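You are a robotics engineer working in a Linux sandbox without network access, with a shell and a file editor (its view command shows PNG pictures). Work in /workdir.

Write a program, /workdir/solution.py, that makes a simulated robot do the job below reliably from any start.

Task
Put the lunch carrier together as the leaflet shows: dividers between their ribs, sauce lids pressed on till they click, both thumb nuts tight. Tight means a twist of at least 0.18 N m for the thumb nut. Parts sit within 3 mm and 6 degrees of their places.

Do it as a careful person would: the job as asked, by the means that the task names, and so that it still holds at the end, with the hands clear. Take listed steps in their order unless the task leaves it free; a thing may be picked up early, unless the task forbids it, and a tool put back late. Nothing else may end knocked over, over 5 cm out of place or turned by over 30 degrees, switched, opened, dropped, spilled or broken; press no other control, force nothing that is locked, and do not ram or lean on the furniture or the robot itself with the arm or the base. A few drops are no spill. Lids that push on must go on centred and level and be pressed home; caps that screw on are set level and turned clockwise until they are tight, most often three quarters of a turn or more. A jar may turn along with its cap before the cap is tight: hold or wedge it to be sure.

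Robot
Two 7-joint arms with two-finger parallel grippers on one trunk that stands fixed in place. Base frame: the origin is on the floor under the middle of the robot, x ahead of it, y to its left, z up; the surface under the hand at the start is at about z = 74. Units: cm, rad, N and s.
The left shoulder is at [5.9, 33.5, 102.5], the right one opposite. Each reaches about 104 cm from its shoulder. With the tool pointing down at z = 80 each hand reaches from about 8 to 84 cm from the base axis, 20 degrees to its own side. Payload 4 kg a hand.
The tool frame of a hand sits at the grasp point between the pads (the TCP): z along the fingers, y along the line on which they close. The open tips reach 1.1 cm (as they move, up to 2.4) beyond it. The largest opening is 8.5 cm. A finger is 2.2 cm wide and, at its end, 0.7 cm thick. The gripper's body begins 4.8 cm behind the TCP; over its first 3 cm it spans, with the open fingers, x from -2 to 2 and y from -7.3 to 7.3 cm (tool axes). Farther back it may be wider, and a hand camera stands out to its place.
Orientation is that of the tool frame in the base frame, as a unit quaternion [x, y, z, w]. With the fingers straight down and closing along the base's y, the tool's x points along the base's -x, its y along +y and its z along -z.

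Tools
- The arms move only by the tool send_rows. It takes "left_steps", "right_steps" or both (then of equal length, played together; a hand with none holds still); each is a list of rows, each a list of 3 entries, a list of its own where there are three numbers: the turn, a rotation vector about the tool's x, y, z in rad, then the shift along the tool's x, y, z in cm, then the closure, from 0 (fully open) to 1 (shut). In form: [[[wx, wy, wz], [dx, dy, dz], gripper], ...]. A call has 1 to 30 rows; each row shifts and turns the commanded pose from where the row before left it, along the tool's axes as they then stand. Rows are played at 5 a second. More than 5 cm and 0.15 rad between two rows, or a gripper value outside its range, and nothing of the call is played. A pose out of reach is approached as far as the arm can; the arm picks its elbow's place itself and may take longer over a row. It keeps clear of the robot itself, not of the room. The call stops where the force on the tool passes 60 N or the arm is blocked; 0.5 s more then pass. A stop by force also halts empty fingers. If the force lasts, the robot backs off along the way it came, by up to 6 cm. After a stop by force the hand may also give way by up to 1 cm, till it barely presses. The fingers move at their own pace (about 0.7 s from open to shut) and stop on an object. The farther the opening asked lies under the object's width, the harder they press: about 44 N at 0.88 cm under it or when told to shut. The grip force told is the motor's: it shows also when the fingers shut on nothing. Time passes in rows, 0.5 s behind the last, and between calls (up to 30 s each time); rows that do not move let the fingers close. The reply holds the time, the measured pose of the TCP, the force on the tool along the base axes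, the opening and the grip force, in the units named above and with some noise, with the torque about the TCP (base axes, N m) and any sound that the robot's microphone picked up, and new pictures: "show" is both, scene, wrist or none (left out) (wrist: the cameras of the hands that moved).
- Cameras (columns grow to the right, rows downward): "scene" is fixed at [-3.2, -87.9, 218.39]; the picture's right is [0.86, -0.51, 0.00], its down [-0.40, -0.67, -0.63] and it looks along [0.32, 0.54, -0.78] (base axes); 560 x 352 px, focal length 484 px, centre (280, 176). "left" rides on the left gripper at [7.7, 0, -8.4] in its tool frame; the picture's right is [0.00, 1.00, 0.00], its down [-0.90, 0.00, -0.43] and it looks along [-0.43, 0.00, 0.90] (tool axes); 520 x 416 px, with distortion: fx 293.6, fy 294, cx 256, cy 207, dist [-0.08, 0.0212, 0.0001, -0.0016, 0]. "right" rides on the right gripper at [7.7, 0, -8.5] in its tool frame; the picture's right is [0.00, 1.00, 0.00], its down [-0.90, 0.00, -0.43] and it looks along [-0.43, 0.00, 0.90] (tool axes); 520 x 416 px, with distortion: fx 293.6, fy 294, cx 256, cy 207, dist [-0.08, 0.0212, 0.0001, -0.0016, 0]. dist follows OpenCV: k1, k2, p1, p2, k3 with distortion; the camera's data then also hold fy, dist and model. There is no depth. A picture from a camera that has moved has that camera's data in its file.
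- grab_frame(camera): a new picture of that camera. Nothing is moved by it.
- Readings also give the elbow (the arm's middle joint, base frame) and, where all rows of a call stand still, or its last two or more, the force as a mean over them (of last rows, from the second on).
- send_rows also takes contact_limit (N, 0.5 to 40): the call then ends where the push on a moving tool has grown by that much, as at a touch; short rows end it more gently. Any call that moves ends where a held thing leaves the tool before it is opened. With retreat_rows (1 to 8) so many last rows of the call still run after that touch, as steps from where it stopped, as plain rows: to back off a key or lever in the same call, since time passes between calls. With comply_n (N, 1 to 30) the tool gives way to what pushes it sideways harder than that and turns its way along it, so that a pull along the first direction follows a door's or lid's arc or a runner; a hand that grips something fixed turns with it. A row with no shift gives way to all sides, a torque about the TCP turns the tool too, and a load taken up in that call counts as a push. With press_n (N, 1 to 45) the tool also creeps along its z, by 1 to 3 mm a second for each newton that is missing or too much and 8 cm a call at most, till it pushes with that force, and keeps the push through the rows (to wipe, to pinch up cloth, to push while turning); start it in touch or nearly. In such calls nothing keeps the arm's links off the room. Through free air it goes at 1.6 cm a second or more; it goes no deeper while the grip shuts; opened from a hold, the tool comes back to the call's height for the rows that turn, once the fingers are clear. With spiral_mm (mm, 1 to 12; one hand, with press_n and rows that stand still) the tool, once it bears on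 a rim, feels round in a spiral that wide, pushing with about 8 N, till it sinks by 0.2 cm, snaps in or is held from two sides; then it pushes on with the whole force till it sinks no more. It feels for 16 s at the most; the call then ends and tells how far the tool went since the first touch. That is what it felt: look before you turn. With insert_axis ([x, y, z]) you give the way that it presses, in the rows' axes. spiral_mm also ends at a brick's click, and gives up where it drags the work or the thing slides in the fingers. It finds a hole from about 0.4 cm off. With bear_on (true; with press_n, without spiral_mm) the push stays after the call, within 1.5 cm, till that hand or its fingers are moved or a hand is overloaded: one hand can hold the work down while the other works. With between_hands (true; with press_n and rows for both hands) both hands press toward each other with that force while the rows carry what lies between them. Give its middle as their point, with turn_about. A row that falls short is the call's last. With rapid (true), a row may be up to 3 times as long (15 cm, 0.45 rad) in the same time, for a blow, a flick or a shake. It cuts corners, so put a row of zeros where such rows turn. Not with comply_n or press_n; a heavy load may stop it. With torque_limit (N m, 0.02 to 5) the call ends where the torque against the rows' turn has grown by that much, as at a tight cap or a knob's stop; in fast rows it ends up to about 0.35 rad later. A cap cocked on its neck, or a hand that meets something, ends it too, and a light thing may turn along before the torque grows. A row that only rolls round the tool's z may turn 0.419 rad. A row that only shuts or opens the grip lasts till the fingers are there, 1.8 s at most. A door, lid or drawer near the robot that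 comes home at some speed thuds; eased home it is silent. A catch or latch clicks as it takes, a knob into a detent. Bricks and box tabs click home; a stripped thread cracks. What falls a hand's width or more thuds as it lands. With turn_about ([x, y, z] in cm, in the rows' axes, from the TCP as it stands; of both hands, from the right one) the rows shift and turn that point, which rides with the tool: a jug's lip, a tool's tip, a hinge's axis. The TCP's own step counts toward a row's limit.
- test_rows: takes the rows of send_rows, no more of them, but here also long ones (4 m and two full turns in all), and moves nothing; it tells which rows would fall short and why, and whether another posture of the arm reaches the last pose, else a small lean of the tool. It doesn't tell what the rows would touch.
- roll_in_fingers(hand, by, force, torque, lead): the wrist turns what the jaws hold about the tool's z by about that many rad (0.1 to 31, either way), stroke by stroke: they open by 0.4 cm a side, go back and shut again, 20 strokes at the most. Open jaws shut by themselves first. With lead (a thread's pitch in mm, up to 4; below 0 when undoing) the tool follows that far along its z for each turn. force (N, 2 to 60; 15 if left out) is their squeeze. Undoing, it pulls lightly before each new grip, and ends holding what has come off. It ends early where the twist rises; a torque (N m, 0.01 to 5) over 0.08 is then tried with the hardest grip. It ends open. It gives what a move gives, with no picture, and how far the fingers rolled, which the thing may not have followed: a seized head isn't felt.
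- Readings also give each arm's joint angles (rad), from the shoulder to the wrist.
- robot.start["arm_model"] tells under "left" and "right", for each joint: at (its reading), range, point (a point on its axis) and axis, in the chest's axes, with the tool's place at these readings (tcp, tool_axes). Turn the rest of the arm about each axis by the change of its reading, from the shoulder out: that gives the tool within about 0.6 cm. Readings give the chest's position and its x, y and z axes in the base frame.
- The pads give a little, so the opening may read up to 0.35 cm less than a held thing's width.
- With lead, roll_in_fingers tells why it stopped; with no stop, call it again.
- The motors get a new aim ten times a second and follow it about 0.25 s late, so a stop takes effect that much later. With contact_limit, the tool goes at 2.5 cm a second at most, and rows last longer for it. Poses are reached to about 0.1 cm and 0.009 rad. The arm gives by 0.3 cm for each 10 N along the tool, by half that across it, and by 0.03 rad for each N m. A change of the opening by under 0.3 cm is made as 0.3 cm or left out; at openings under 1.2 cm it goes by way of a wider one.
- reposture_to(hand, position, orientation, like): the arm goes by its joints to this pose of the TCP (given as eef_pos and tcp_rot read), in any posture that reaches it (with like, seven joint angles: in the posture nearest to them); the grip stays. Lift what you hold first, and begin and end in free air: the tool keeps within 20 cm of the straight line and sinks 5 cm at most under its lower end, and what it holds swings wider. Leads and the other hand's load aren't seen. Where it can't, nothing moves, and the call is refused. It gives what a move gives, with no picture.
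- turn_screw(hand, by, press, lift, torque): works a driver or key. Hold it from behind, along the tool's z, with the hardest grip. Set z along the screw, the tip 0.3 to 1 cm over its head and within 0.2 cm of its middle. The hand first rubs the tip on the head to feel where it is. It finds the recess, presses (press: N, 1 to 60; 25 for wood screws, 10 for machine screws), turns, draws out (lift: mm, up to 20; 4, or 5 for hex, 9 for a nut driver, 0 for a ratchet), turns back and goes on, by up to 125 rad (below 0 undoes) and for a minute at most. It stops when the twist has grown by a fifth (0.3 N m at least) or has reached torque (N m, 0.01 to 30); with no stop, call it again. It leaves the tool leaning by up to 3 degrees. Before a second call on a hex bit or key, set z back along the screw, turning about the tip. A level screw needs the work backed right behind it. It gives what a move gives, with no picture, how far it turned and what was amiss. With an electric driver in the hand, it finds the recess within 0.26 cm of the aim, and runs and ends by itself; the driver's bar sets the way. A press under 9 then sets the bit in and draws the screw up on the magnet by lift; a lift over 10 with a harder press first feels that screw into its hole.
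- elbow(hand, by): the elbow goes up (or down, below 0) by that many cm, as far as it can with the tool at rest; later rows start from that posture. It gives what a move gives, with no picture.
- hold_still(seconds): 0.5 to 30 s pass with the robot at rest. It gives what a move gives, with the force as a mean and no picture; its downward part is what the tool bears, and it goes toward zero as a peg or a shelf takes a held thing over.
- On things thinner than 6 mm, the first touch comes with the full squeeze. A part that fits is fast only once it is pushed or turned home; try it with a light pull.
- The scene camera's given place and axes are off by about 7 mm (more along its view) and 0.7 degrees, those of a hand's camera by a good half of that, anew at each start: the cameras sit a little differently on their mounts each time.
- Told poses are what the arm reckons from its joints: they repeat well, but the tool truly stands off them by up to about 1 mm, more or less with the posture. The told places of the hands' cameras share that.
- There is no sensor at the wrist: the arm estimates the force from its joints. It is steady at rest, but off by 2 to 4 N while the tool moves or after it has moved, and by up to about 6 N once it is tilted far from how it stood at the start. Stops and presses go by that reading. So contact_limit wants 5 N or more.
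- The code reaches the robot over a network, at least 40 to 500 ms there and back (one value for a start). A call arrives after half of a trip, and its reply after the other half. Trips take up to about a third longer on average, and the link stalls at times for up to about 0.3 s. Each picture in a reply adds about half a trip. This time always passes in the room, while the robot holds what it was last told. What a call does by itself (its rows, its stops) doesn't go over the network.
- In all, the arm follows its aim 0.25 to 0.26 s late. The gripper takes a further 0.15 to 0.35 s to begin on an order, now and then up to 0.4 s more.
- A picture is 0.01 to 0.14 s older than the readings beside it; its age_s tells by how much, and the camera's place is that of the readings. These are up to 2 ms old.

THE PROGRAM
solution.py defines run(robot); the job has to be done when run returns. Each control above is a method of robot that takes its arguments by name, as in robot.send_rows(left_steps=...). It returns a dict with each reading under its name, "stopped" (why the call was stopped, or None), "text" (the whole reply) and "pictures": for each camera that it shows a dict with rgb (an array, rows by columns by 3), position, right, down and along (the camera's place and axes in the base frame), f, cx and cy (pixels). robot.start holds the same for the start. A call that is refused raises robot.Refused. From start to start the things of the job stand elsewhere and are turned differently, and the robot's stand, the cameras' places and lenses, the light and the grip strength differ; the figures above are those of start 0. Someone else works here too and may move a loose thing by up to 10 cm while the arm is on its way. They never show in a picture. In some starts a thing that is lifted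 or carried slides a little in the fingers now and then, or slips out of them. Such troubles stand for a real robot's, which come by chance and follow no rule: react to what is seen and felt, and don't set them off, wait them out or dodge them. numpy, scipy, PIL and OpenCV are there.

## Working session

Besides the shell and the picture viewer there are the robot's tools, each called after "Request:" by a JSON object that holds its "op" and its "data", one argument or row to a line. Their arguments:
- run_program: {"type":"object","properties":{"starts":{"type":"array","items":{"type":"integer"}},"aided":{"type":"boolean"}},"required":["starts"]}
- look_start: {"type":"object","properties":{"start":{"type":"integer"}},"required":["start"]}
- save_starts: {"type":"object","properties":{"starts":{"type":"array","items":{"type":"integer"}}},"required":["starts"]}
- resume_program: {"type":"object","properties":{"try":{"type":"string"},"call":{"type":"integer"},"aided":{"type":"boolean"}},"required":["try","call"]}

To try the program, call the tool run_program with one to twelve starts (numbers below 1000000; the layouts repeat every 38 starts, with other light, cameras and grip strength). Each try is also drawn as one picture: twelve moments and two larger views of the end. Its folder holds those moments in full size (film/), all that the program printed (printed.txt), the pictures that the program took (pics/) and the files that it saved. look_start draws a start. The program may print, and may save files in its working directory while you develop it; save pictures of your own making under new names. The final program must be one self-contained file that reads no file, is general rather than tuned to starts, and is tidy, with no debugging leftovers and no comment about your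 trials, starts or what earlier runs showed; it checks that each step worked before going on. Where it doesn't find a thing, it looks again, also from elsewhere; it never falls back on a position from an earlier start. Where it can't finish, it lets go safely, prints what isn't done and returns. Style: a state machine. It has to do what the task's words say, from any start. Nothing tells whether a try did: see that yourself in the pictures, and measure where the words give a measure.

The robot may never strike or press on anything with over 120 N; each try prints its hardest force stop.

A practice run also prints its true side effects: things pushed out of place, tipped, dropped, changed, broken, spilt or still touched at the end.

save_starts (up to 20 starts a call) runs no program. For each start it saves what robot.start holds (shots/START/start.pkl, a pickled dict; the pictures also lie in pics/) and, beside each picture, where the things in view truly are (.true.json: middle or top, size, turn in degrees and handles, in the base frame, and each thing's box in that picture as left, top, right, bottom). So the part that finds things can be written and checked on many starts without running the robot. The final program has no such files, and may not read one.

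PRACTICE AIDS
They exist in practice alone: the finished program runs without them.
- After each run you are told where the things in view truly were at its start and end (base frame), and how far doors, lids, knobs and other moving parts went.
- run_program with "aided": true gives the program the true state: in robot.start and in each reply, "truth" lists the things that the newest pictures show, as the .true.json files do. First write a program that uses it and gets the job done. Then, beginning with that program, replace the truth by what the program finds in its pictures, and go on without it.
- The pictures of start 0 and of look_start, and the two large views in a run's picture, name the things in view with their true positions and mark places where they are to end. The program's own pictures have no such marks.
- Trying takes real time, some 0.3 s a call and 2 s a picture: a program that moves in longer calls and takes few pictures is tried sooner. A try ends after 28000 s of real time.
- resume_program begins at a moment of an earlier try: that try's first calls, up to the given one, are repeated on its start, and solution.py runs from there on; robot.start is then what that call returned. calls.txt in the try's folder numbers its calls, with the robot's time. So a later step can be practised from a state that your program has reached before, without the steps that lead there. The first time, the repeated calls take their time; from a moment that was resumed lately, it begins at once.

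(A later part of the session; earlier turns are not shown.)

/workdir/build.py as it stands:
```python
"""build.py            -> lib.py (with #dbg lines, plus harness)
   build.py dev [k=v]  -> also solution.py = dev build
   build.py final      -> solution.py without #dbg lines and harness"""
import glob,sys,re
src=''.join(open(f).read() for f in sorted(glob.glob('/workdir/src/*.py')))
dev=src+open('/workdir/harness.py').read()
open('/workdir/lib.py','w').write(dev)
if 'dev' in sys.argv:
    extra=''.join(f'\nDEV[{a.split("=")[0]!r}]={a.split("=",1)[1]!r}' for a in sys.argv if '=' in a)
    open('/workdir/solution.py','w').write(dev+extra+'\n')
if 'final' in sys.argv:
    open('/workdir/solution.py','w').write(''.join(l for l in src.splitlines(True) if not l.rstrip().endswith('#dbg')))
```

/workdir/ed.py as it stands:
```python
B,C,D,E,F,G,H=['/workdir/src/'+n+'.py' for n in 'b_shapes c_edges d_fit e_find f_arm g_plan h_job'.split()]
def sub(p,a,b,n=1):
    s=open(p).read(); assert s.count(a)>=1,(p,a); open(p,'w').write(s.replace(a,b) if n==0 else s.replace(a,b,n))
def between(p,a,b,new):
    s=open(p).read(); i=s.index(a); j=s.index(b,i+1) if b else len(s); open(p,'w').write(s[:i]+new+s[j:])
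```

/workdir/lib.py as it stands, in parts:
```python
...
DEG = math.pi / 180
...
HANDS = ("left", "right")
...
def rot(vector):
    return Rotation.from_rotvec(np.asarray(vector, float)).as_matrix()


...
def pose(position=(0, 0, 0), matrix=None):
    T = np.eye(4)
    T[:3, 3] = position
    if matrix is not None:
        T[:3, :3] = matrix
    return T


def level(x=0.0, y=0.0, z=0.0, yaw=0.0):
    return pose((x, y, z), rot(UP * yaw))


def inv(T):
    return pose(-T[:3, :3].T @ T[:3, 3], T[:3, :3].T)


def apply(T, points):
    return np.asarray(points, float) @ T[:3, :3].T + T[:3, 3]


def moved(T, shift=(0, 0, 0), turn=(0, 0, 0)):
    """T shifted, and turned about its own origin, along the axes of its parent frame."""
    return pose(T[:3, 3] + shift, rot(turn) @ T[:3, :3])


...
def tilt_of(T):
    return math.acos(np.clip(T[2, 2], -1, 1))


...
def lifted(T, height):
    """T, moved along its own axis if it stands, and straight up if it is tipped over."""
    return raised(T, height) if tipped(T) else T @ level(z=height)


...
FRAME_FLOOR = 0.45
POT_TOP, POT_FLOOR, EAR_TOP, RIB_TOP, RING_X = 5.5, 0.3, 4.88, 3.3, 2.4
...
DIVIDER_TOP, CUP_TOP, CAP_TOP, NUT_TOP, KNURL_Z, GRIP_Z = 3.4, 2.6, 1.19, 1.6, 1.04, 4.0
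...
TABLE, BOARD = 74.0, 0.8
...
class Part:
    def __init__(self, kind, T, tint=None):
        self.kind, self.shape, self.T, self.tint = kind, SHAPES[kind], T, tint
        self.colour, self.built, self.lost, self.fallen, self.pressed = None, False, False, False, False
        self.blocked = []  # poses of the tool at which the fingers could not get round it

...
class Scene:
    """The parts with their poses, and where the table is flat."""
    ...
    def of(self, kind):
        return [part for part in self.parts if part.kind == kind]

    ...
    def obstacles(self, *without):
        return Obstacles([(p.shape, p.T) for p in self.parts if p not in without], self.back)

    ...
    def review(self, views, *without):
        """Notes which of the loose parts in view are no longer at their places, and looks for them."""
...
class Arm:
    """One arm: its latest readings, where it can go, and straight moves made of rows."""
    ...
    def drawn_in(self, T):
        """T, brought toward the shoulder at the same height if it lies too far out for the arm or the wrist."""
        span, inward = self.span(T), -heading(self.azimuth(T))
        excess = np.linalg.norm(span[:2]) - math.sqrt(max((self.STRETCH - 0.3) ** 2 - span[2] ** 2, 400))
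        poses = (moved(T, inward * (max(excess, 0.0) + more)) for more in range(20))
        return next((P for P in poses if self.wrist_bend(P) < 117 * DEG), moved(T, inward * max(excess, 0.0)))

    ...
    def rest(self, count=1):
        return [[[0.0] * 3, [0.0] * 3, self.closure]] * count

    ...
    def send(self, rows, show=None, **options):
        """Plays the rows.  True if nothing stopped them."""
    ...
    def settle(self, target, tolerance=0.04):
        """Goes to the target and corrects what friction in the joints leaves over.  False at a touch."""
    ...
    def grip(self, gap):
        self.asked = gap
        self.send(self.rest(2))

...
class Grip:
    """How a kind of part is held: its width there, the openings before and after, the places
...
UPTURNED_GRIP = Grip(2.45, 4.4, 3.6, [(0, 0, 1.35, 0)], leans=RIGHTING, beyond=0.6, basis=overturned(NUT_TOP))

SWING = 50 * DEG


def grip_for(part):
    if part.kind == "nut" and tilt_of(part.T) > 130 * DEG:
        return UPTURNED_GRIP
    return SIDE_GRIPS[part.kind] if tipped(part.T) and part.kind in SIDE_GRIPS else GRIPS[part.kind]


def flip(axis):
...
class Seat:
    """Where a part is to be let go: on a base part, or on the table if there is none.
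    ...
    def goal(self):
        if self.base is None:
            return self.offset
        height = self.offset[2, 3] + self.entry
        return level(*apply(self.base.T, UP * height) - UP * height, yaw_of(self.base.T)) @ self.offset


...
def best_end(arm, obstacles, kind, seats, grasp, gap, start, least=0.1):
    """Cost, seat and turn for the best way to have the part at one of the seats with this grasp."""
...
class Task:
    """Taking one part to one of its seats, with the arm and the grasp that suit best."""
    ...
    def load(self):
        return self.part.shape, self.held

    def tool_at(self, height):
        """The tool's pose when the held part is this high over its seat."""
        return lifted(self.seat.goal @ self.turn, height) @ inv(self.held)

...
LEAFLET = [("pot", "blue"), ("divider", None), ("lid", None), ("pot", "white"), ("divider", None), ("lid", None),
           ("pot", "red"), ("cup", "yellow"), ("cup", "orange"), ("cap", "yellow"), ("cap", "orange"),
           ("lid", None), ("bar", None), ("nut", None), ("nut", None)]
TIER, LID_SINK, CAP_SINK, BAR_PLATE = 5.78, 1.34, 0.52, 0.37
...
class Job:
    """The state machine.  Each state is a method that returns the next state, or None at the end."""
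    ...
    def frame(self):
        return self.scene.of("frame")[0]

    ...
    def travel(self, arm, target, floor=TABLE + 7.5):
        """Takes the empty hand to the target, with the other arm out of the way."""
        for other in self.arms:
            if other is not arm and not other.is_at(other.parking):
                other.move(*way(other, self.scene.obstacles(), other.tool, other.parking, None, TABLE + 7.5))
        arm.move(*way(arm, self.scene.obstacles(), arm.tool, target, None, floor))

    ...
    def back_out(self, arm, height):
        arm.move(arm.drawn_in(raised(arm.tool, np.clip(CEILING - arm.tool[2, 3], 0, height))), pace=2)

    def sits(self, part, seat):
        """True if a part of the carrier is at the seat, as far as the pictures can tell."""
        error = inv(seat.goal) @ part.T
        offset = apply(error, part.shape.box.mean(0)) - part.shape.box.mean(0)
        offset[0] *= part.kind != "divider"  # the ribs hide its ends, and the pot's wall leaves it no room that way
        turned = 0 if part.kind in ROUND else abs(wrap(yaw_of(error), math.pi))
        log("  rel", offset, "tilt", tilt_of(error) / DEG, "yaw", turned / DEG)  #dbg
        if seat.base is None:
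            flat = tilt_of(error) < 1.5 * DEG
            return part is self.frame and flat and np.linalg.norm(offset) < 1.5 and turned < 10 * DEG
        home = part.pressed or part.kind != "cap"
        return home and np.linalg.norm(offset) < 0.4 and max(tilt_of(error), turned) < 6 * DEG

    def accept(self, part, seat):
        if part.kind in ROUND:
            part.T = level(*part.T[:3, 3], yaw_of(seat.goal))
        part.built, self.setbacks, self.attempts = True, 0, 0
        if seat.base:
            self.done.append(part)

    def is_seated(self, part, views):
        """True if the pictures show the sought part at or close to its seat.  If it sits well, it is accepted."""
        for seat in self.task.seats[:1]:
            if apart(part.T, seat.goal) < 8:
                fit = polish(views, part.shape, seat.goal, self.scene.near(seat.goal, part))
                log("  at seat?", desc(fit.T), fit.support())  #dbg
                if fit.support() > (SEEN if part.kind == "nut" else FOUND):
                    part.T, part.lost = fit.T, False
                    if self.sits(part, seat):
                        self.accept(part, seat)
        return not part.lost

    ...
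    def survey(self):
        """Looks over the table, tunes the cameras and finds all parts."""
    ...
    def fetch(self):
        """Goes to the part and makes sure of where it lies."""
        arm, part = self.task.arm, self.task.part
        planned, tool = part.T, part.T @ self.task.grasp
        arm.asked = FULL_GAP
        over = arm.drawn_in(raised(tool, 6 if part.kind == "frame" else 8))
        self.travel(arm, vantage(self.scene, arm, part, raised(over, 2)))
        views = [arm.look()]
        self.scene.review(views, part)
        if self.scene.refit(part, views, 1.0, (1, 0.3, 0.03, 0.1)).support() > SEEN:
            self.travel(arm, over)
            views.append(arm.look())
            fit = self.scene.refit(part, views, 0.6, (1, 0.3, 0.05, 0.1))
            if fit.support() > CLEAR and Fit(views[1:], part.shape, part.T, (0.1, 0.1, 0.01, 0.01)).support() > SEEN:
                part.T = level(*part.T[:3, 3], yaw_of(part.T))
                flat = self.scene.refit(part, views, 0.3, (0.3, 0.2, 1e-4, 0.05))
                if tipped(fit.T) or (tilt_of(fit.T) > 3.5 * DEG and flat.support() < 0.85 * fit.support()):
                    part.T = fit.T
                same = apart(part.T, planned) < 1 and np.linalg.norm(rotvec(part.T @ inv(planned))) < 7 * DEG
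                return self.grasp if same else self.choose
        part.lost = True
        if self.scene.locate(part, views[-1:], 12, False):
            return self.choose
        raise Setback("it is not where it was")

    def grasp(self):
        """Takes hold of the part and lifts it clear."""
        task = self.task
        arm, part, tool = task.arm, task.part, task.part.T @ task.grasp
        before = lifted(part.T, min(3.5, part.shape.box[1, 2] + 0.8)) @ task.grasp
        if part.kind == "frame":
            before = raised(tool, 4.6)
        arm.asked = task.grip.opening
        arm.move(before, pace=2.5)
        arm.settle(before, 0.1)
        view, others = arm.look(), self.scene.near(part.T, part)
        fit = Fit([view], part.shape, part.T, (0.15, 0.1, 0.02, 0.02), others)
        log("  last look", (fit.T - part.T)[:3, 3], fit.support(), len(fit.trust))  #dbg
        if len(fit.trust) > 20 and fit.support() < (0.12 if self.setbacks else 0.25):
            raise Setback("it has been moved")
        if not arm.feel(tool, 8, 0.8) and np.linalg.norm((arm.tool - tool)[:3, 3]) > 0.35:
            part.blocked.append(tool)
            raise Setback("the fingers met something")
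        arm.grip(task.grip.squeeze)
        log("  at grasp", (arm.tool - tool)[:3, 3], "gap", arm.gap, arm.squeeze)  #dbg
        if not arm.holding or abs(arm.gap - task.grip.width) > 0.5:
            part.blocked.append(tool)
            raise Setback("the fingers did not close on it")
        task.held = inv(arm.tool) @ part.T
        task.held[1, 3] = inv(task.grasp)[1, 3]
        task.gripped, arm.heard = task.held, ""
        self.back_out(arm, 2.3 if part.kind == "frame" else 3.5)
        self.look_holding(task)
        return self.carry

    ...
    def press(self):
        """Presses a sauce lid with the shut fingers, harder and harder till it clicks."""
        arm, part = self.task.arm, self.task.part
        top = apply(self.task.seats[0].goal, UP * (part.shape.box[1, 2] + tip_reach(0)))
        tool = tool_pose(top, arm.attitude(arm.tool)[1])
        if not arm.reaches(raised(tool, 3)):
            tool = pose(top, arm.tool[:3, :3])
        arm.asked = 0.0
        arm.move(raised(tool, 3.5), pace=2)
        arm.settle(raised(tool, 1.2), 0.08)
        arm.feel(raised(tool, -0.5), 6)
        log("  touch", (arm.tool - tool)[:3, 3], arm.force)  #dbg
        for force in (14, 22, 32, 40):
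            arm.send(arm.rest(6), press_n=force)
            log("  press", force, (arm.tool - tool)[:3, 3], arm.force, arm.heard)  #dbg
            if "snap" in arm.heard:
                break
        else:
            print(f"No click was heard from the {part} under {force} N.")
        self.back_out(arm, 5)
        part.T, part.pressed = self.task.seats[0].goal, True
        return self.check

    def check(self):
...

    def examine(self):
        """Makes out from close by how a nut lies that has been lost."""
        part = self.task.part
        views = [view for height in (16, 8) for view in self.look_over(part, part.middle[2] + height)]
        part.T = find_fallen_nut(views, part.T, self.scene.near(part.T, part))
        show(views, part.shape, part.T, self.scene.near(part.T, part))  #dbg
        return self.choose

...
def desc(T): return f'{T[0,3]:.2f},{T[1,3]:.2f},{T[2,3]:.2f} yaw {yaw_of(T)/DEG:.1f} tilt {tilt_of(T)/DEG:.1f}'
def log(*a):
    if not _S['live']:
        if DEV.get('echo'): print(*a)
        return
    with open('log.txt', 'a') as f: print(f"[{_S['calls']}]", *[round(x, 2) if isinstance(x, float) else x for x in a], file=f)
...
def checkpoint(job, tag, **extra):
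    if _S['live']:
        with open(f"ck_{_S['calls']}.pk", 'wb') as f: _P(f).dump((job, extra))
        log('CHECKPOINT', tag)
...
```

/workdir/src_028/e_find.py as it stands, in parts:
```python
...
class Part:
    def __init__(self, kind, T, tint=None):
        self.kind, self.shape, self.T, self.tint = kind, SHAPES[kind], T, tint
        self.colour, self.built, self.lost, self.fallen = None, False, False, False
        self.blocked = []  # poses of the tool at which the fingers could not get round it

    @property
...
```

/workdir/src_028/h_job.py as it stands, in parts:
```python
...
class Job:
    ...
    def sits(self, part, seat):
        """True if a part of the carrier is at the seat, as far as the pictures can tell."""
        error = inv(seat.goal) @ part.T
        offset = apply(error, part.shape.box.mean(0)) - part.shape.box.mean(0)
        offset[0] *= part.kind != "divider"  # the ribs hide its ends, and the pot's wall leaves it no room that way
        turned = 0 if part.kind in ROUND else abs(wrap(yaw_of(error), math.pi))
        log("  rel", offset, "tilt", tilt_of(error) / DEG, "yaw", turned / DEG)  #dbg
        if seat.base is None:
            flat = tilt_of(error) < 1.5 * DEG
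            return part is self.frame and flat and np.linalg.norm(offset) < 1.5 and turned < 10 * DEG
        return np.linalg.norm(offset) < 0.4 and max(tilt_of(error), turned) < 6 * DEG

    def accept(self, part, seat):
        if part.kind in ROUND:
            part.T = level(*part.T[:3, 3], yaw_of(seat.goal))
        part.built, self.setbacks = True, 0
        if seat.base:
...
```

```bash
cd /workdir && export OMP_NUM_THREADS=1 && python - <<'E'
from ed import *
sub(E,'''        self.colour, self.built, self.lost, self.fallen, self.pressed = None, False, False, False, False
''','''        self.colour, self.built, self.lost, self.fallen = None, False, False, False
        self.presses, self.clicked = 0, False
''')
sub(G,'''
SWING = 50 * DEG
''','''# A sauce lid that lies askew on a cup leaves the fingers little room in the pot.
HEMMED_GRIP = Grip(4.15, 4.9, 4.7, [(x, 0, 0.3, 0) for x in (0.3, -0.3, 0.7, -0.7)], squeeze=3.6, over_floor=True)

SWING = 50 * DEG
''')
sub(G,'''        return UPTURNED_GRIP
''','''        return UPTURNED_GRIP
    if part.kind == "cap" and part.T[2, 3] > TABLE + 2:
        return HEMMED_GRIP
''')
sub(H,'''        home = part.pressed or part.kind != "cap"
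        return home and np.linalg.norm(offset) < 0.4 and max(tilt_of(error), turned) < 6 * DEG
''','''        return np.linalg.norm(offset) < 0.4 and max(tilt_of(error), turned) < 6 * DEG

    def is_home(self, part, seat):
        """True if the part sits.  A sauce lid must also have clicked, or have been set and pressed once more."""
        return self.sits(part, seat) and (part.kind != "cap" or part.clicked or part.presses > 1)
''')
sub(H,'''                    if self.sits(part, seat):
                        self.accept(part, seat)''','''                    if self.is_home(part, seat):
                        self.accept(part, seat)''')
sub(H,'''        if self.sits(part, seat):
            self.accept(part, seat)
        elif seat.base:''','''        if self.is_home(part, seat):
            self.accept(part, seat)
        elif seat.base:''')
sub(H,'''        task.gripped, arm.heard = task.held, ""
''','''        task.gripped, arm.heard, part.clicked = task.held, "", False
''')
sub(H,'''            if "snap" in arm.heard:
                break
        else:
            print(f"No click was heard from the {part} under {force} N.")
        self.back_out(arm, 5)
        part.T, part.pressed = self.task.seats[0].goal, True
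        return self.check
''','''            part.clicked = "snap" in arm.heard
            if part.clicked:
                break
        else:
            print(f"No click was heard from the {part} under {force} N.")
        self.back_out(arm, 5)
        part.T, part.presses = self.task.seats[0].goal, part.presses + 1
        return self.check
''')
sub(H,'''                scene.review(views, part)
                return self.examine if part.kind == "nut" and not part.built else self.choose
''','''                scene.review(views, part)
                if part.kind == "cap" and not part.presses and self.task.arm and self.sits(part, self.task.seats[0]):
                    return self.come_back
                return self.examine if part.kind == "nut" and not part.built else self.choose
''')
sub(H,'''    def examine(self):''','''    def come_back(self):
        """Brings the hand back over a sauce lid that has dropped onto its cup and only needs pressing."""
        task = self.task
        arm = task.arm
        end = best_end(arm, self.scene.obstacles(task.part), "cap", task.seats, task.grasp, 0.0, arm.tool, least=-0.1)
        if end is None:
            return self.choose
        _, seat, turn = end
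        arm.grip(task.grip.release)
        self.travel(arm, arm.drawn_in(lifted(seat.goal @ turn, 5.5) @ task.grasp))
        return self.press

    def examine(self):''')
E
grep -n "pressed" src/*.py; cat harness.py | head -90
cat > exp/cap.py <<'E'
import os
def main(robot):
    start = int(os.getcwd().split('start')[-1].split('_')[0].strip('/'))
    job = Job(robot); job.survey(); scene = job.scene
    def until(state, stop):
        while state and not stop(state):
            log("STATE", state.__name__, job.task and job.task.part); checkpoint(job, state.__name__)
            try: state = state()
            except (Setback, robot.Refused) as s:
                job.setbacks += 1; log("SETBACK", s); print('setback', s)
                state = job.recover if job.setbacks < 4 else None
        return state
    red = next(p for p in scene.of('pot') if p.colour == 'red')
    red.built = job.frame.built = True; job.done = [red]
    LEAFLET[:] = [('pot', 'red'), ('cup', 'yellow'), ('cap', 'yellow')]
    if not until(job.choose, lambda s: s == job.lower and job.task.part.kind == 'cap'): print('no start'); return
    dx, dy, h = {10: (0, 0, 0.6), 11: (0.12, 0, 1.0), 12: (0.3, 0, 0.8), 14: (0, 0.4, 0.8), 15: (0.7, 0, 1.0), 16: (0.3, 0.8, 1.0), 18: (0, 0.2, 2.2), 20: (-0.25, 0, 0.9)}[start]
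    task = job.task; arm = task.arm
    arm.settle(moved(task.tool_at(h), red.T[:3, :3] @ (-dx * np.sign(apply(inv(red.T), task.seat.goal[:3, 3])[0]), dy, 0)))
    log('DROP', desc(arm.tool @ task.held))
    arm.grip(4.7); arm.send(arm.rest(3))
    until(job.recover, lambda s: s == job.choose and len(job.done) == 3)
    print('end', len(job.done), task.part.presses, task.part.clicked, desc(inv(task.seats[0].goal) @ task.part.T))
E
python build.py dev script=cap && python - <<'E'
import lib, numpy as np, time
from lib import *
class R: pass
import pickle
r=R(); r.start=pickle.load(open('shots/0/start.pkl','rb'))
arms=[Arm(r,n) for n in HANDS]
sc=Scene()
fr=Part('frame',level(52,8.2,74,-45*DEG)); 
pots=[Part('pot',fr.T@level(z=FRAME_FLOOR+k*TIER)) for k in range(3)]
cups=[Part('cup',pots[2].T@level(x*RING_X,0,POT_FLOOR)) for x in (-1,1)]
cap=Part('cap',level())
cap2=Part('cap',cups[0].T@level(z=CUP_TOP-CAP_SINK))
sc.parts=[fr,*pots,*cups,cap,cap2]
seats=[Seat(cups[1],level(z=CUP_TOP-CAP_SINK),0.6)]
for dx,dy,dz,tx,ty in [(0,0,0,0,0),(0.3,0,.26,0,-7),(-0.3,0,.26,0,7),(0,0.4,.26,7,0),(0,-0.8,.52,0,0),(0.5,0,.52,0,0),(-0.7,0,.52,0,0),(0.3,1.2,.3,-12,0),(0,1.5,0,-25,0)]:
    cap.T=seats[0].goal@pose((dx,dy,dz),rot(np.array([tx,ty,0])*DEG))
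    t=time.time(); task=Task(sc,arms,cap,seats)
    print(dx,dy,dz,tx,ty,task.arm and task.arm.name,round(task.cost,2),task.grip is HEMMED_GRIP, round(time.time()-t,1))
E
```

```text
src/h_job.py:188:        """True if the part sits.  A sauce lid must also have clicked, or have been set and pressed once more."""


# ================= dev harness
import pickle as _pk, os as _os, time as _tm, traceback as _tb
np.set_printoptions(precision=2, suppress=True, linewidth=200)
DEV = {}
_S = dict(calls=0, views=[], log=None, shown=0, live=False, truths=[])
KIND = {'lunch carrier frame': 'frame', 'enamel pot': 'pot', 'steel pot lid': 'lid', 'pot divider': 'divider', 'sauce cup': 'cup', 'sauce lid': 'cap', 'handle bar': 'bar', 'thumb nut': 'nut'}
def kind_of(n):
    for k, v in KIND.items():
        if n.endswith(k): return v
def true_parts(T):
    return [(kind_of(t['name']), level(t['centre'][0], t['centre'][1], t['foot_top_z'][0], t['yaw'] * DEG), t['name']) for t in T if kind_of(t['name'])]
def desc(T): return f'{T[0,3]:.2f},{T[1,3]:.2f},{T[2,3]:.2f} yaw {yaw_of(T)/DEG:.1f} tilt {tilt_of(T)/DEG:.1f}'
def log(*a):
    if not _S['live']:
        if DEV.get('echo'): print(*a)
        return
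    with open('log.txt', 'a') as f: print(f"[{_S['calls']}]", *[round(x, 2) if isinstance(x, float) else x for x in a], file=f)
def record(arm, view):
    view.call = _S['calls']
    if _S['live']:
        with open('views.pk', 'ab') as f: _pk.dump(dict(call=_S['calls'], hand=arm.name, tool=view.tool, gap=view.gap, mount=arm.camera.mount, truth=arm.reply.get('truth')), f)
def show(views, shape, T, others=(), tag=''):
    if _S['live']:
        with open('fits.pk', 'ab') as f:
            nm = {id(s): k for k, s in SHAPES.items()}
            _pk.dump(dict(call=_S['calls'], views=[(v.call, [(nm[id(s)], P) for s, P in v.load]) for v in views], kind=nm[id(shape)], T=T, others=[(nm[id(s)], P) for s, P in others], tag=tag), f)
class _P(_pk.Pickler):
    def persistent_id(s, o):
        if isinstance(o, _Robot): return 'robot'
        if isinstance(o, Shape): return 'S' + [k for k, v in SHAPES.items() if v is o][0]
        if isinstance(o, type) and o.__name__ in globals() and globals()[o.__name__] is o and o.__module__ == __name__: return 'C' + o.__name__
        if isinstance(o, dict) and 'pictures' in o: return 'reply'
        if isinstance(o, View): return 'none'
class _U(_pk.Unpickler):
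    def persistent_load(s, i):
        if i == 'none': return None
        return s.robot if i == 'robot' else s.robot.start if i == 'reply' else SHAPES[i[1:]] if i[0] == 'S' else globals()[i[1:]]
def checkpoint(job, tag, **extra):
    if _S['live']:
        with open(f"ck_{_S['calls']}.pk", 'wb') as f: _P(f).dump((job, extra))
        log('CHECKPOINT', tag)
def restore(robot, path):
    u = _U(open(path, 'rb')); u.robot = robot
    job, extra = u.load()
    _S['calls'] = int(path.split('_')[-1][:-3])
    return job, extra
class _Robot:
    def __init__(s, r): s._r = r; s.start = r.start; s.Refused = r.Refused
    def __getattr__(s, n):
        f = getattr(s._r, n)
        def call(*a, **k):
            r = f(*a, **k); _S['calls'] += 1
            h = k.get('hand') or ('left' if 'left_steps' in k else 'right')
            if r.get('stopped') and 'as much as was asked' not in r['stopped']: log('   STOP', n, r['stopped'])
            with open('moves.txt', 'a') as o: print(f"[{_S['calls']}]", n, h, len(k.get(h + '_steps', [])), {x: y for x, y in k.items() if 'steps' not in x and x != 'hand'}, r[h + '_eef_pos'], 'F', r[h + '_wrist_force'], 'T', r[h + '_ft_torque'], 'gap', r[h + '_finger_gap'], r[h + '_grasp_force'], r.get('stopped') or '', '|', ' '.join(l for l in r['text'].splitlines() if not l.startswith(('left', 'right', 'chest', 'time_s', 'stop', 'truth'))), file=o)
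            for key in r:
                if not (key.startswith(('left', 'right', 'chest', 'stops so far')) or key in ('stopped', 'text', 'time_s', 'pictures', 'truth')) and not key.startswith('stopped'): log('   KEY', key[:200], str(r[key])[:200])
            return r
        return call
_final_run = globals().get('run')
def run(robot):
    _S['live'] = True
    robot = _Robot(robot); t0 = _tm.time()
    try:
        if 'script' in DEV:
            g = dict(globals()); exec(open('/workdir/exp/' + DEV['script'] + '.py').read(), g); g['main'](robot)
        else: _final_run(robot)
    except Exception:
        log(_tb.format_exc()); print(_tb.format_exc()[-600:])
    log('END real', _tm.time() - t0, 'cpu', _tm.process_time())
0 0 0 0 0 left 6.1 True 14.1
0.3 0 0.26 0 -7 left 6.13 True 15.5
-0.3 0 0.26 0 7 left 6.09 True 13.9
0 0.4 0.26 7 0 left 8.44 True 24.3
0 -0.8 0.52 0 0 left 6.66 True 17.1
0.5 0 0.52 0 0 left 7.09 True 16.4
-0.7 0 0.52 0 0 left 5.27 True 13.4
0.3 1.2 0.3 -12 0 left 7.82 True 19.6
0 1.5 0 -25 0 left 5.34 True 6.9
```

Request:
{"op": "run_program", "data": {
  "starts": [10,11,12,14,15,16,18,20],
  "aided": true
}}

```text
start 10: the program ran to its end; ended at 224 s after 96 calls; force stops 0; side effects: none; picture: runs/035_start10/film.png
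truly, at the start (base frame, cm): lunch carrier frame middle [70.3, 9.1, 83.8], turned -127.0 degrees; blue enamel pot middle [71.0, 29.5, 77.5], turned -45.0 degrees; steel pot lid middle [72.7, -10.5, 75.6], turned -90.0 degrees; pot divider middle [62.2, -25.0, 76.5], turned -90.0 degrees; white enamel pot middle [52.1, 47.5, 77.5], turned 70.0 degrees; steel pot lid middle [72.7, -25.0, 75.6], turned -90.0 degrees; pot divider middle [56.7, -25.0, 76.5], turned -90.0 degrees; red enamel pot middle [71.0, 44.2, 77.5], turned -45.0 degrees; steel pot lid middle [58.9, -10.5, 75.6], turned -90.0 degrees; yellow sauce cup middle [58.2, 33.0, 76.1], turned -90.0 degrees; orange sauce cup middle [58.2, 25.8, 76.1], turned -90.0 degrees; handle bar middle [48.9, -12.0, 77.2], turned -90.0 degrees; yellow sauce lid middle [50.7, 25.8, 75.4], turned 180.0 degrees; thumb nut middle [51.7, -25.1, 75.6], turned 139.0 degrees; orange sauce lid middle [50.7, 33.0, 75.4], turned 180.0 degrees; thumb nut middle [49.9, -31.9, 75.6], turned -134.0 degrees
truly, at the end (base frame, cm): lunch carrier frame middle [70.3, 9.1, 83.8], turned -127.0 degrees; blue enamel pot middle [71.0, 29.5, 77.5], turned -45.0 degrees; steel pot lid middle [72.7, -10.5, 75.6], turned -90.0 degrees; pot divider middle [62.2, -25.0, 76.5], turned -90.0 degrees; white enamel pot middle [52.1, 47.5, 77.5], turned 70.0 degrees; steel pot lid middle [72.7, -25.0, 75.6], turned -90.0 degrees; pot divider middle [56.7, -25.0, 76.5], turned -90.0 degrees; red enamel pot middle [71.1, 44.2, 77.5], turned -45.0 degrees; steel pot lid middle [58.9, -10.5, 75.6], turned -90.0 degrees; yellow sauce cup middle [72.9, 42.5, 76.5], turned -74.0 degrees; orange sauce cup middle [58.2, 25.8, 76.1], turned -90.0 degrees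; handle bar middle [48.9, -12.0, 77.2], turned -90.0 degrees; yellow sauce lid middle [72.9, 42.5, 77.9], turned -87.0 degrees; thumb nut middle [51.7, -25.1, 75.6], turned 139.0 degrees; orange sauce lid middle [50.7, 33.0, 75.4], turned 180.0 degrees; thumb nut middle [49.9, -31.9, 75.6], turned -134.0 degrees
end 3 1 True -0.06,-0.15,-0.02 yaw -0.0 tilt 0.0

start 11: the program ran to its end; ended at 227 s after 99 calls; force stops 0; side effects: none; picture: runs/035_start11/film.png
truly, at the start (base frame, cm): lunch carrier frame middle [69.3, 9.5, 83.8], turned 155.0 degrees; blue enamel pot middle [71.0, 29.5, 77.5], turned -45.0 degrees; steel pot lid middle [72.7, -10.5, 75.6], turned -90.0 degrees; pot divider middle [62.2, -25.0, 76.5], turned -90.0 degrees; white enamel pot middle [48.8, 47.4, 77.5], turned 86.0 degrees; steel pot lid middle [72.7, -25.0, 75.6], turned -90.0 degrees; pot divider middle [56.7, -25.0, 76.5], turned -90.0 degrees; red enamel pot middle [71.0, 44.2, 77.5], turned -45.0 degrees; steel pot lid middle [58.9, -10.5, 75.6], turned -90.0 degrees; yellow sauce cup middle [58.2, 33.0, 76.1], turned -90.0 degrees; orange sauce cup middle [51.6, 12.1, 75.3], turned -138.0 degrees; handle bar middle [63.5, -36.4, 76.4], turned 2.0 degrees; yellow sauce lid middle [50.7, 25.8, 75.4], turned 180.0 degrees; thumb nut middle [49.7, -24.5, 75.6], turned 180.0 degrees; orange sauce lid middle [50.7, 33.0, 75.4], turned 180.0 degrees; thumb nut middle [49.7, -30.3, 75.6], turned 180.0 degrees
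truly, at the end (base frame, cm): lunch carrier frame middle [69.3, 9.5, 83.8], turned 155.0 degrees; blue enamel pot middle [71.0, 29.5, 77.5], turned -45.0 degrees; steel pot lid middle [72.7, -10.5, 75.6], turned -90.0 degrees; pot divider middle [62.2, -25.0, 76.5], turned -90.0 degrees; white enamel pot middle [48.8, 47.4, 77.5], turned 86.0 degrees; steel pot lid middle [72.7, -25.0, 75.6], turned -90.0 degrees; pot divider middle [56.7, -25.0, 76.5], turned -90.0 degrees; red enamel pot middle [71.1, 44.2, 77.5], turned -45.0 degrees; steel pot lid middle [58.9, -10.5, 75.6], turned -90.0 degrees; yellow sauce cup middle [72.9, 42.4, 76.5], turned -92.0 degrees; orange sauce cup middle [51.6, 12.1, 75.3], turned -138.0 degrees; handle bar middle [63.5, -36.4, 76.4], turned 2.0 degrees; yellow sauce lid middle [72.9, 42.4, 77.9], turned -123.0 degrees; thumb nut middle [49.7, -24.5, 75.6], turned 180.0 degrees; orange sauce lid middle [50.7, 33.0, 75.4], turned 180.0 degrees; thumb nut middle [49.7, -30.3, 75.6], turned 180.0 degrees
end 3 1 True -0.05,-0.05,0.04 yaw -0.0 tilt 0.0

start 12: the program ran to its end; ended at 208 s after 101 calls; force stops 0; side effects: none; picture: runs/035_start12/film.png
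truly, at the start (base frame, cm): lunch carrier frame middle [65.8, 5.3, 83.8], turned -10.0 degrees; blue enamel pot middle [70.3, 30.0, 77.5], turned -43.0 degrees; steel pot lid middle [72.7, -12.4, 75.6], turned -92.0 degrees; pot divider middle [61.8, -26.6, 76.5], turned -92.0 degrees; white enamel pot middle [53.3, 44.2, 77.5], turned -43.0 degrees; steel pot lid middle [72.3, -26.9, 75.6], turned -92.0 degrees; pot divider middle [56.3, -26.4, 76.5], turned -92.0 degrees; red enamel pot middle [69.9, 44.7, 77.5], turned -43.0 degrees; steel pot lid middle [58.9, -12.0, 75.6], turned -92.0 degrees; yellow sauce cup middle [57.4, 33.2, 76.1], turned -88.0 degrees; orange sauce cup middle [51.8, 12.7, 75.3], turned 33.0 degrees; handle bar middle [48.9, -13.2, 77.2], turned -92.0 degrees; yellow sauce lid middle [50.1, 25.7, 75.4], turned -178.0 degrees; thumb nut middle [49.3, -25.7, 75.6], turned 178.0 degrees; orange sauce lid middle [49.9, 32.9, 75.4], turned -178.0 degrees; thumb nut middle [49.2, -31.5, 75.6], turned 178.0 degrees
truly, at the end (base frame, cm): lunch carrier frame middle [65.8, 5.3, 83.8], turned -10.0 degrees; blue enamel pot middle [70.3, 30.0, 77.5], turned -43.0 degrees; steel pot lid middle [72.7, -12.4, 75.6], turned -92.0 degrees; pot divider middle [61.8, -26.6, 76.5], turned -92.0 degrees; white enamel pot middle [53.3, 44.2, 77.5], turned -43.0 degrees; steel pot lid middle [72.3, -26.9, 75.6], turned -92.0 degrees; pot divider middle [56.3, -26.4, 76.5], turned -92.0 degrees; red enamel pot middle [69.9, 44.7, 77.5], turned -44.0 degrees; steel pot lid middle [58.9, -12.0, 75.6], turned -92.0 degrees; yellow sauce cup middle [71.7, 43.0, 76.5], turned -102.0 degrees; orange sauce cup middle [51.8, 12.7, 75.3], turned 33.0 degrees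; handle bar middle [48.9, -13.2, 77.2], turned -92.0 degrees; yellow sauce lid middle [71.7, 43.0, 77.9], turned -125.0 degrees; thumb nut middle [49.3, -25.7, 75.6], turned 178.0 degrees; orange sauce lid middle [49.9, 32.9, 75.4], turned -178.0 degrees; thumb nut middle [49.2, -31.5, 75.6], turned 178.0 degrees
end 3 1 True 0.04,-0.03,-0.06 yaw 0.0 tilt 0.0

start 14: the program ran to its end; ended at 292 s after 144 calls; force stops 0; side effects: none; picture: runs/035_start14/film.png
truly, at the start (base frame, cm): lunch carrier frame middle [69.8, 6.0, 83.8], turned 18.0 degrees; blue enamel pot middle [71.7, 30.2, 77.5], turned -48.0 degrees; steel pot lid middle [73.3, -12.1, 75.6], turned -91.0 degrees; pot divider middle [62.4, -26.3, 76.5], turned -91.0 degrees; white enamel pot middle [52.7, 48.5, 77.5], turned 59.0 degrees; steel pot lid middle [72.9, -26.5, 75.6], turned -91.0 degrees; pot divider middle [56.9, -26.2, 76.5], turned -91.0 degrees; red enamel pot middle [72.4, 44.9, 77.5], turned -48.0 degrees; steel pot lid middle [59.5, -11.7, 75.6], turned -91.0 degrees; yellow sauce cup middle [57.0, 33.4, 76.1], turned -91.0 degrees; orange sauce cup middle [58.8, 27.1, 76.1], turned -93.0 degrees; handle bar middle [49.4, -13.0, 77.2], turned -91.0 degrees; yellow sauce lid middle [50.5, 26.1, 75.4], turned -148.0 degrees; thumb nut middle [50.0, -25.5, 75.6], turned 179.0 degrees; orange sauce lid middle [51.6, 34.7, 75.4], turned 177.0 degrees; thumb nut middle [49.8, -31.3, 75.6], turned 179.0 degrees
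truly, at the end (base frame, cm): lunch carrier frame middle [69.8, 6.0, 83.8], turned 18.0 degrees; blue enamel pot middle [71.7, 30.2, 77.5], turned -48.0 degrees; steel pot lid middle [73.3, -12.1, 75.6], turned -91.0 degrees; pot divider middle [62.4, -26.3, 76.5], turned -91.0 degrees; white enamel pot middle [52.7, 48.5, 77.5], turned 59.0 degrees; steel pot lid middle [72.9, -26.5, 75.6], turned -91.0 degrees; pot divider middle [56.9, -26.2, 76.5], turned -91.0 degrees; red enamel pot middle [72.5, 44.9, 77.5], turned -48.0 degrees; steel pot lid middle [59.5, -11.7, 75.6], turned -91.0 degrees; yellow sauce cup middle [74.1, 43.1, 76.5], turned -48.0 degrees; orange sauce cup middle [58.8, 27.1, 76.1], turned -93.0 degrees; yellow sauce lid middle [74.1, 43.1, 77.9], turned -77.0 degrees; thumb nut middle [50.0, -25.5, 75.6], turned 179.0 degrees; orange sauce lid middle [51.6, 34.7, 75.4], turned 177.0 degrees; thumb nut middle [49.8, -31.3, 75.6], turned 179.0 degrees; enamel pot board middle [63.8, 38.1, 74.4], turned -93.0 degrees
setback it slipped out of the fingers
end 3 1 True 0.00,-0.12,0.01 yaw -0.0 tilt 0.0

start 15: the program ran to its end; ended at 273 s after 126 calls; force stops 0; side effects: none; picture: runs/035_start15/film.png
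truly, at the start (base frame, cm): lunch carrier frame middle [68.8, 9.8, 83.8], turned 180.0 degrees; blue enamel pot middle [69.9, 29.7, 77.5], turned -47.0 degrees; steel pot lid middle [72.7, -10.5, 75.6], turned -90.0 degrees; pot divider middle [62.2, -25.0, 76.5], turned -90.0 degrees; white enamel pot middle [49.5, 46.4, 77.5], turned 5.0 degrees; steel pot lid middle [72.7, -25.0, 75.6], turned -90.0 degrees; pot divider middle [56.7, -25.0, 76.5], turned -90.0 degrees; red enamel pot middle [70.3, 44.4, 77.5], turned -47.0 degrees; steel pot lid middle [58.9, -10.5, 75.6], turned -90.0 degrees; yellow sauce cup middle [57.2, 33.6, 76.1], turned -92.0 degrees; orange sauce cup middle [57.0, 26.4, 76.1], turned -92.0 degrees; handle bar middle [56.9, -37.3, 76.4], turned -167.0 degrees; yellow sauce lid middle [49.5, 26.6, 75.4], turned 178.0 degrees; thumb nut middle [51.4, -24.7, 75.6], turned 126.0 degrees; orange sauce lid middle [49.7, 33.8, 75.4], turned 178.0 degrees; thumb nut middle [49.7, -30.3, 75.6], turned 180.0 degrees
truly, at the end (base frame, cm): lunch carrier frame middle [68.8, 9.8, 83.8], turned 180.0 degrees; blue enamel pot middle [69.9, 29.7, 77.5], turned -47.0 degrees; steel pot lid middle [72.7, -10.5, 75.6], turned -90.0 degrees; pot divider middle [62.2, -25.0, 76.5], turned -90.0 degrees; white enamel pot middle [49.5, 46.4, 77.5], turned 5.0 degrees; steel pot lid middle [72.7, -25.0, 75.6], turned -90.0 degrees; pot divider middle [56.7, -25.0, 76.5], turned -90.0 degrees; red enamel pot middle [70.4, 44.4, 77.5], turned -46.0 degrees; steel pot lid middle [58.9, -10.5, 75.6], turned -90.0 degrees; yellow sauce cup middle [72.0, 42.6, 76.5], turned -79.0 degrees; orange sauce cup middle [57.0, 26.4, 76.1], turned -92.0 degrees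; handle bar middle [56.9, -37.3, 76.4], turned -167.0 degrees; yellow sauce lid middle [72.0, 42.6, 77.9], turned -88.0 degrees; thumb nut middle [51.4, -24.7, 75.6], turned 126.0 degrees; orange sauce lid middle [49.7, 33.8, 75.4], turned 178.0 degrees; thumb nut middle [49.7, -30.3, 75.6], turned 180.0 degrees
end 3 1 True -0.07,-0.17,-0.15 yaw 0.0 tilt 0.0

start 16: the program ran to its end; ended at 255 s after 121 calls; force stops 0; side effects: none; picture: runs/035_start16/film.png
truly, at the start (base frame, cm): lunch carrier frame middle [68.9, 7.1, 83.8], turned -17.0 degrees; blue enamel pot middle [71.0, 29.5, 77.5], turned -45.0 degrees; steel pot lid middle [72.7, -10.5, 75.6], turned -90.0 degrees; pot divider middle [62.2, -25.0, 76.5], turned -90.0 degrees; white enamel pot middle [54.4, 44.2, 77.5], turned -45.0 degrees; steel pot lid middle [72.7, -25.0, 75.6], turned -90.0 degrees; pot divider middle [56.7, -25.0, 76.5], turned -90.0 degrees; red enamel pot middle [71.0, 44.2, 77.5], turned -45.0 degrees; steel pot lid middle [58.9, -10.5, 75.6], turned -90.0 degrees; yellow sauce cup middle [58.2, 33.0, 76.1], turned -90.0 degrees; orange sauce cup middle [51.0, 8.2, 75.3], turned 74.0 degrees; handle bar middle [48.9, -12.0, 77.2], turned -90.0 degrees; yellow sauce lid middle [50.7, 25.8, 75.4], turned 180.0 degrees; thumb nut middle [49.7, -24.5, 75.6], turned 180.0 degrees; orange sauce lid middle [50.7, 33.0, 75.4], turned 180.0 degrees; thumb nut middle [49.7, -30.3, 75.6], turned 180.0 degrees
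truly, at the end (base frame, cm): lunch carrier frame middle [68.9, 7.1, 83.8], turned -17.0 degrees; blue enamel pot middle [71.0, 29.5, 77.5], turned -45.0 degrees; steel pot lid middle [72.7, -10.5, 75.6], turned -90.0 degrees; pot divider middle [62.2, -25.0, 76.5], turned -90.0 degrees; white enamel pot middle [54.4, 44.2, 77.5], turned -45.0 degrees; steel pot lid middle [72.7, -25.0, 75.6], turned -90.0 degrees; pot divider middle [56.7, -25.0, 76.5], turned -90.0 degrees; red enamel pot middle [71.0, 44.0, 77.5], turned -46.0 degrees; steel pot lid middle [58.9, -10.5, 75.6], turned -90.0 degrees; yellow sauce cup middle [72.7, 42.3, 76.5], turned -105.0 degrees; orange sauce cup middle [51.0, 8.2, 75.3], turned 74.0 degrees; handle bar middle [48.9, -12.0, 77.2], turned -90.0 degrees; yellow sauce lid middle [72.7, 42.3, 77.9], turned -123.0 degrees; thumb nut middle [49.7, -24.5, 75.6], turned 180.0 degrees; orange sauce lid middle [50.7, 33.0, 75.4], turned 180.0 degrees; thumb nut middle [49.7, -30.3, 75.6], turned 180.0 degrees
end 3 1 True -0.01,-0.08,-0.09 yaw 0.0 tilt 0.0

start 18: the program ran to its end; ended at 216 s after 98 calls; force stops 0; side effects: none; picture: runs/035_start18/film.png
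truly, at the start (base frame, cm): lunch carrier frame middle [69.1, 9.3, 83.8], turned -24.0 degrees; blue enamel pot middle [71.0, 29.5, 77.5], turned -45.0 degrees; steel pot lid middle [72.8, -13.2, 75.6], turned -11.0 degrees; pot divider middle [62.5, -26.8, 76.5], turned -91.0 degrees; white enamel pot middle [54.4, 44.2, 77.5], turned -45.0 degrees; steel pot lid middle [73.0, -26.9, 75.6], turned -91.0 degrees; pot divider middle [57.0, -26.7, 76.5], turned -91.0 degrees; red enamel pot middle [71.0, 44.2, 77.5], turned -45.0 degrees; steel pot lid middle [59.4, -12.3, 75.6], turned -91.0 degrees; yellow sauce cup middle [58.2, 33.0, 76.1], turned -90.0 degrees; orange sauce cup middle [50.9, 20.1, 75.7], turned 82.0 degrees; handle bar middle [49.4, -13.6, 77.2], turned -91.0 degrees; yellow sauce lid middle [50.7, 25.8, 75.4], turned 180.0 degrees; thumb nut middle [51.3, -24.5, 75.6], turned -145.0 degrees; orange sauce lid middle [50.7, 33.0, 75.4], turned 180.0 degrees; thumb nut middle [50.2, -29.5, 75.6], turned 28.0 degrees
truly, at the end (base frame, cm): lunch carrier frame middle [69.1, 9.3, 83.8], turned -24.0 degrees; blue enamel pot middle [71.0, 29.5, 77.5], turned -45.0 degrees; steel pot lid middle [72.8, -13.2, 75.6], turned -11.0 degrees; pot divider middle [62.5, -26.8, 76.5], turned -91.0 degrees; white enamel pot middle [54.4, 44.2, 77.5], turned -45.0 degrees; steel pot lid middle [73.0, -26.9, 75.6], turned -91.0 degrees; pot divider middle [57.0, -26.7, 76.5], turned -91.0 degrees; red enamel pot middle [71.1, 44.2, 77.5], turned -45.0 degrees; steel pot lid middle [59.4, -12.3, 75.6], turned -91.0 degrees; yellow sauce cup middle [72.8, 42.5, 76.5], turned -107.0 degrees; orange sauce cup middle [50.9, 20.1, 75.7], turned 82.0 degrees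; handle bar middle [49.4, -13.6, 77.2], turned -91.0 degrees; yellow sauce lid middle [72.8, 42.5, 77.9], turned -118.0 degrees; thumb nut middle [51.3, -24.5, 75.6], turned -145.0 degrees; orange sauce lid middle [50.7, 33.0, 75.4], turned 180.0 degrees; thumb nut middle [50.2, -29.5, 75.6], turned 28.0 degrees
end 3 1 True 0.03,-0.06,0.04 yaw 0.0 tilt 0.0

start 20: the program ran to its end; ended at 244 s after 105 calls; force stops 0; side effects: none; picture: runs/035_start20/film.png
truly, at the start (base frame, cm): lunch carrier frame middle [71.1, 9.0, 83.8], turned -58.0 degrees; blue enamel pot middle [70.2, 29.9, 77.5], turned -46.0 degrees; steel pot lid middle [72.7, -10.5, 75.6], turned -90.0 degrees; pot divider middle [62.2, -25.0, 76.5], turned -90.0 degrees; white enamel pot middle [50.0, 49.5, 77.5], turned -124.0 degrees; steel pot lid middle [73.1, -23.4, 75.6], turned 101.0 degrees; pot divider middle [56.7, -25.0, 76.5], turned -90.0 degrees; red enamel pot middle [70.5, 44.6, 77.5], turned -46.0 degrees; steel pot lid middle [58.9, -10.5, 75.6], turned -90.0 degrees; yellow sauce cup middle [56.9, 36.7, 76.1], turned -4.0 degrees; orange sauce cup middle [52.4, 5.1, 75.3], turned 35.0 degrees; handle bar middle [62.0, -35.5, 76.4], turned -2.0 degrees; yellow sauce lid middle [49.9, 26.5, 75.4], turned 179.0 degrees; thumb nut middle [49.7, -24.5, 75.6], turned 180.0 degrees; orange sauce lid middle [50.0, 33.7, 75.4], turned 179.0 degrees; thumb nut middle [49.7, -30.3, 75.6], turned 180.0 degrees
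truly, at the end (base frame, cm): lunch carrier frame middle [71.1, 9.0, 83.8], turned -58.0 degrees; blue enamel pot middle [70.2, 29.9, 77.5], turned -46.0 degrees; steel pot lid middle [72.7, -10.5, 75.6], turned -90.0 degrees; pot divider middle [62.2, -25.0, 76.5], turned -90.0 degrees; white enamel pot middle [50.0, 49.5, 77.5], turned -124.0 degrees; steel pot lid middle [73.1, -23.4, 75.6], turned 101.0 degrees; pot divider middle [56.7, -25.0, 76.5], turned -90.0 degrees; red enamel pot middle [70.3, 44.7, 77.5], turned -46.0 degrees; steel pot lid middle [58.9, -10.5, 75.6], turned -90.0 degrees; orange sauce cup middle [52.4, 5.1, 75.3], turned 35.0 degrees; handle bar middle [62.0, -35.5, 76.4], turned -2.0 degrees; yellow sauce lid middle [71.9, 42.9, 77.9], turned -125.0 degrees; thumb nut middle [49.7, -24.5, 75.6], turned 180.0 degrees; orange sauce lid middle [50.0, 33.7, 75.4], turned 179.0 degrees; thumb nut middle [49.7, -30.3, 75.6], turned 180.0 degrees; enamel pot board middle [62.1, 37.5, 74.4], turned -91.0 degrees
end 3 1 True 0.02,-0.01,0.02 yaw 0.0 tilt 0.0
```

```bash
cd /workdir; for s in 10 11 12 14 15 16 18 20; do echo "--- $s"; awk '/DROP/{f=1} f' runs/035_start$s/log.txt | grep -v "CHECKPOINT\|  held\|KEY" | cut -c1-150 | grep "DROP\|rel \|at seat\|located\|SETBACK\|STOP\|== \|come_back\|press \|seated\|at grasp"; done
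```

```text
--- 10
[71] DROP 72.76,42.50,77.89 yaw 90.2 tilt 0.1
[81]   at seat? 72.76,42.49,77.43 yaw 138.0 tilt 1.1 0.61
[81]   rel [-0.01 -0.01  0.09] tilt 1.05 yaw 0.0
[81]   rel [-0.01 -0.01  0.09] tilt 1.05 yaw 0.0
[81] STATE come_back yellow cap
[83] STATE press yellow cap
[88]   press 14 [ 0.1   0.01 -0.04] [-4.1  1.5 13.9] 
[89]   press 22 [ 0.17  0.02 -0.15] [-8.8  0.6 21.9] snap
[96]   rel [-0.07 -0.15 -0.02] tilt 0.38 yaw 0.0
--- 11
[72] DROP 72.68,42.54,78.25 yaw 60.0 tilt 0.3
[82]   at seat? 72.82,42.46,77.43 yaw 131.9 tilt 0.6 0.56
[82]   rel [-0.01 -0.03  0.19] tilt 0.59 yaw 0.0
[82]   rel [-0.01 -0.03  0.19] tilt 0.59 yaw 0.0
[82] STATE come_back yellow cap
[84] STATE press yellow cap
[91]   press 14 [0.11 0.01 0.07] [-3.2 -2.4 14.4] 
[92]   press 22 [ 0.12  0.02 -0.03] [-5.5 -2.9 21.3] snap
[99]   rel [-0.05 -0.07  0.04] tilt 2.66 yaw 0.0
--- 12
[76] DROP 71.36,43.18,78.05 yaw 61.5 tilt 0.3
[86]   at seat? 71.55,43.03,77.36 yaw 139.5 tilt 1.2 0.56
[86]   rel [ 0.06 -0.    0.1 ] tilt 1.25 yaw 0.0
[86]   rel [ 0.06 -0.    0.1 ] tilt 1.25 yaw 0.0
[86] STATE come_back yellow cap
[88] STATE press yellow cap
[93]   press 14 [0.11 0.01 0.01] [-3.4 -0.3 14.6] 
[94]   press 22 [ 0.14 -0.03 -0.11] [-6.  -0.4 21.5] snap
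[101]   rel [ 0.04 -0.05 -0.06] tilt 2.25 yaw 0.0
--- 14
[98] DROP 73.77,42.79,77.99 yaw 72.1 tilt 0.2
[108]   at seat? 73.83,42.80,77.54 yaw 135.2 tilt 4.7 0.57
[108]   rel [-0.05  0.27  0.39] tilt 4.73 yaw 0.0
[108]   rel [-0.05  0.27  0.39] tilt 4.73 yaw 0.0
[108] ==  yellow cap left 8.68 0.90,0.00,2.66 yaw 0.0 tilt 5.0 to 74.03,43.05,77.14 yaw 132.2 tilt 0.0
[116]   at grasp [-0.03  0.09 -0.01] gap 4.16 24.1
[129]   seated [0.03 0.01 0.12] [-1.5  0.7  2.1]
[131] STATE press yellow cap
[136]   press 14 [0.21 0.05 0.05] [-2.6  0.1 13.8] 
[137]   press 22 [ 0.24  0.07 -0.06] [-7.  -0.2 22.4] snap
[144]   rel [ 0.01 -0.12  0.01] tilt 0.22 yaw 0.0
--- 15
[78] DROP 71.40,43.13,78.27 yaw 87.9 tilt 0.2
[88]   at seat? 71.51,42.90,77.54 yaw 130.2 tilt 7.6 0.59
[88]   rel [0.42 0.05 0.31] tilt 7.58 yaw 0.0
[88]   rel [0.42 0.05 0.31] tilt 7.58 yaw 0.0
[88] ==  yellow cap left 6.83 0.70,0.00,2.57 yaw 0.0 tilt 0.0 to 71.90,42.58,77.23 yaw 133.3 tilt 0.0
[92] ==  yellow cap left 6.66 0.70,0.00,2.57 yaw 0.0 tilt 0.0 to 71.90,42.58,77.23 yaw 133.3 tilt 0.0
[101]   at grasp [-0.02 -0.04  0.02] gap 4.2 17.4
[110]   seated [0.14 0.03 0.07] [0.  0.7 3.2]
[112] STATE press yellow cap
[118]   press 14 [ 0.11  0.06 -0.08] [-3.9  1.7 13.8] 
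[119]   press 22 [ 0.15  0.09 -0.22] [-6.   1.2 21. ] snap
[126]   rel [-0.07 -0.16 -0.15] tilt 0.2 yaw 0.0
--- 16
[74] DROP 71.84,42.04,78.37 yaw 60.2 tilt 0.1
[84]   at seat? 71.99,42.07,77.60 yaw 134.6 tilt 11.2 0.6
[84]   rel [0.22 0.61 0.22] tilt 11.18 yaw 0.0
[84]   rel [0.22 0.61 0.22] tilt 11.18 yaw 0.0
[84] ==  yellow cap left 13.59 1.55,0.00,2.82 yaw 0.0 tilt 22.0 to 72.68,42.39,77.37 yaw 135.0 tilt 0.0
[93]   at grasp [ 0.01  0.09 -0.02] gap 4.13 17.0
[102]   seated [0.11 0.07 0.05] [-0.3 -0.6  4.8]
[104] STATE press yellow cap
[113]   press 14 [ 0.12 -0.01 -0.07] [-2.8 -0.6 13.7] 
[114]   press 22 [ 0.18 -0.02 -0.21] [-5.8 -1.7 21.5] snap
[121]   rel [-0.01 -0.08 -0.09] tilt 0.15 yaw 0.0
--- 18
[73] DROP 72.55,42.35,79.47 yaw 60.0 tilt 0.4
[83]   at seat? 72.72,42.61,77.37 yaw 137.9 tilt 1.9 0.59
[83]   rel [ 0.06 -0.03  0.07] tilt 1.87 yaw 0.0
[83]   rel [ 0.06 -0.03  0.07] tilt 1.87 yaw 0.0
[83] STATE come_back yellow cap
[85] STATE press yellow cap
[90]   press 14 [ 0.18  0.01 -0.01] [-2.9  0.4 14.9] 
[91]   press 22 [ 0.22 -0.   -0.12] [-5.2 -0.5 22.8] snap
[98]   rel [ 0.04 -0.06  0.04] tilt 1.38 yaw 0.0
--- 20
[80] DROP 72.06,42.78,78.22 yaw 58.8 tilt 0.3
[90]   at seat? 71.76,42.98,77.41 yaw 133.9 tilt 2.7 0.61
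[90]   rel [0.08 0.03 0.11] tilt 2.66 yaw 0.0
[90]   rel [0.08 0.03 0.11] tilt 2.66 yaw 0.0
[90] STATE come_back yellow cap
[92] STATE press yellow cap
[97]   press 14 [ 0.18  0.03 -0.03] [-2.5 -1.9 14.7] 
[98]   press 22 [ 0.26  0.09 -0.14] [-5.4 -1.7 21.8] snap
[105]   rel [ 0.03 -0.01  0.02] tilt 1.13 yaw 0.0
```

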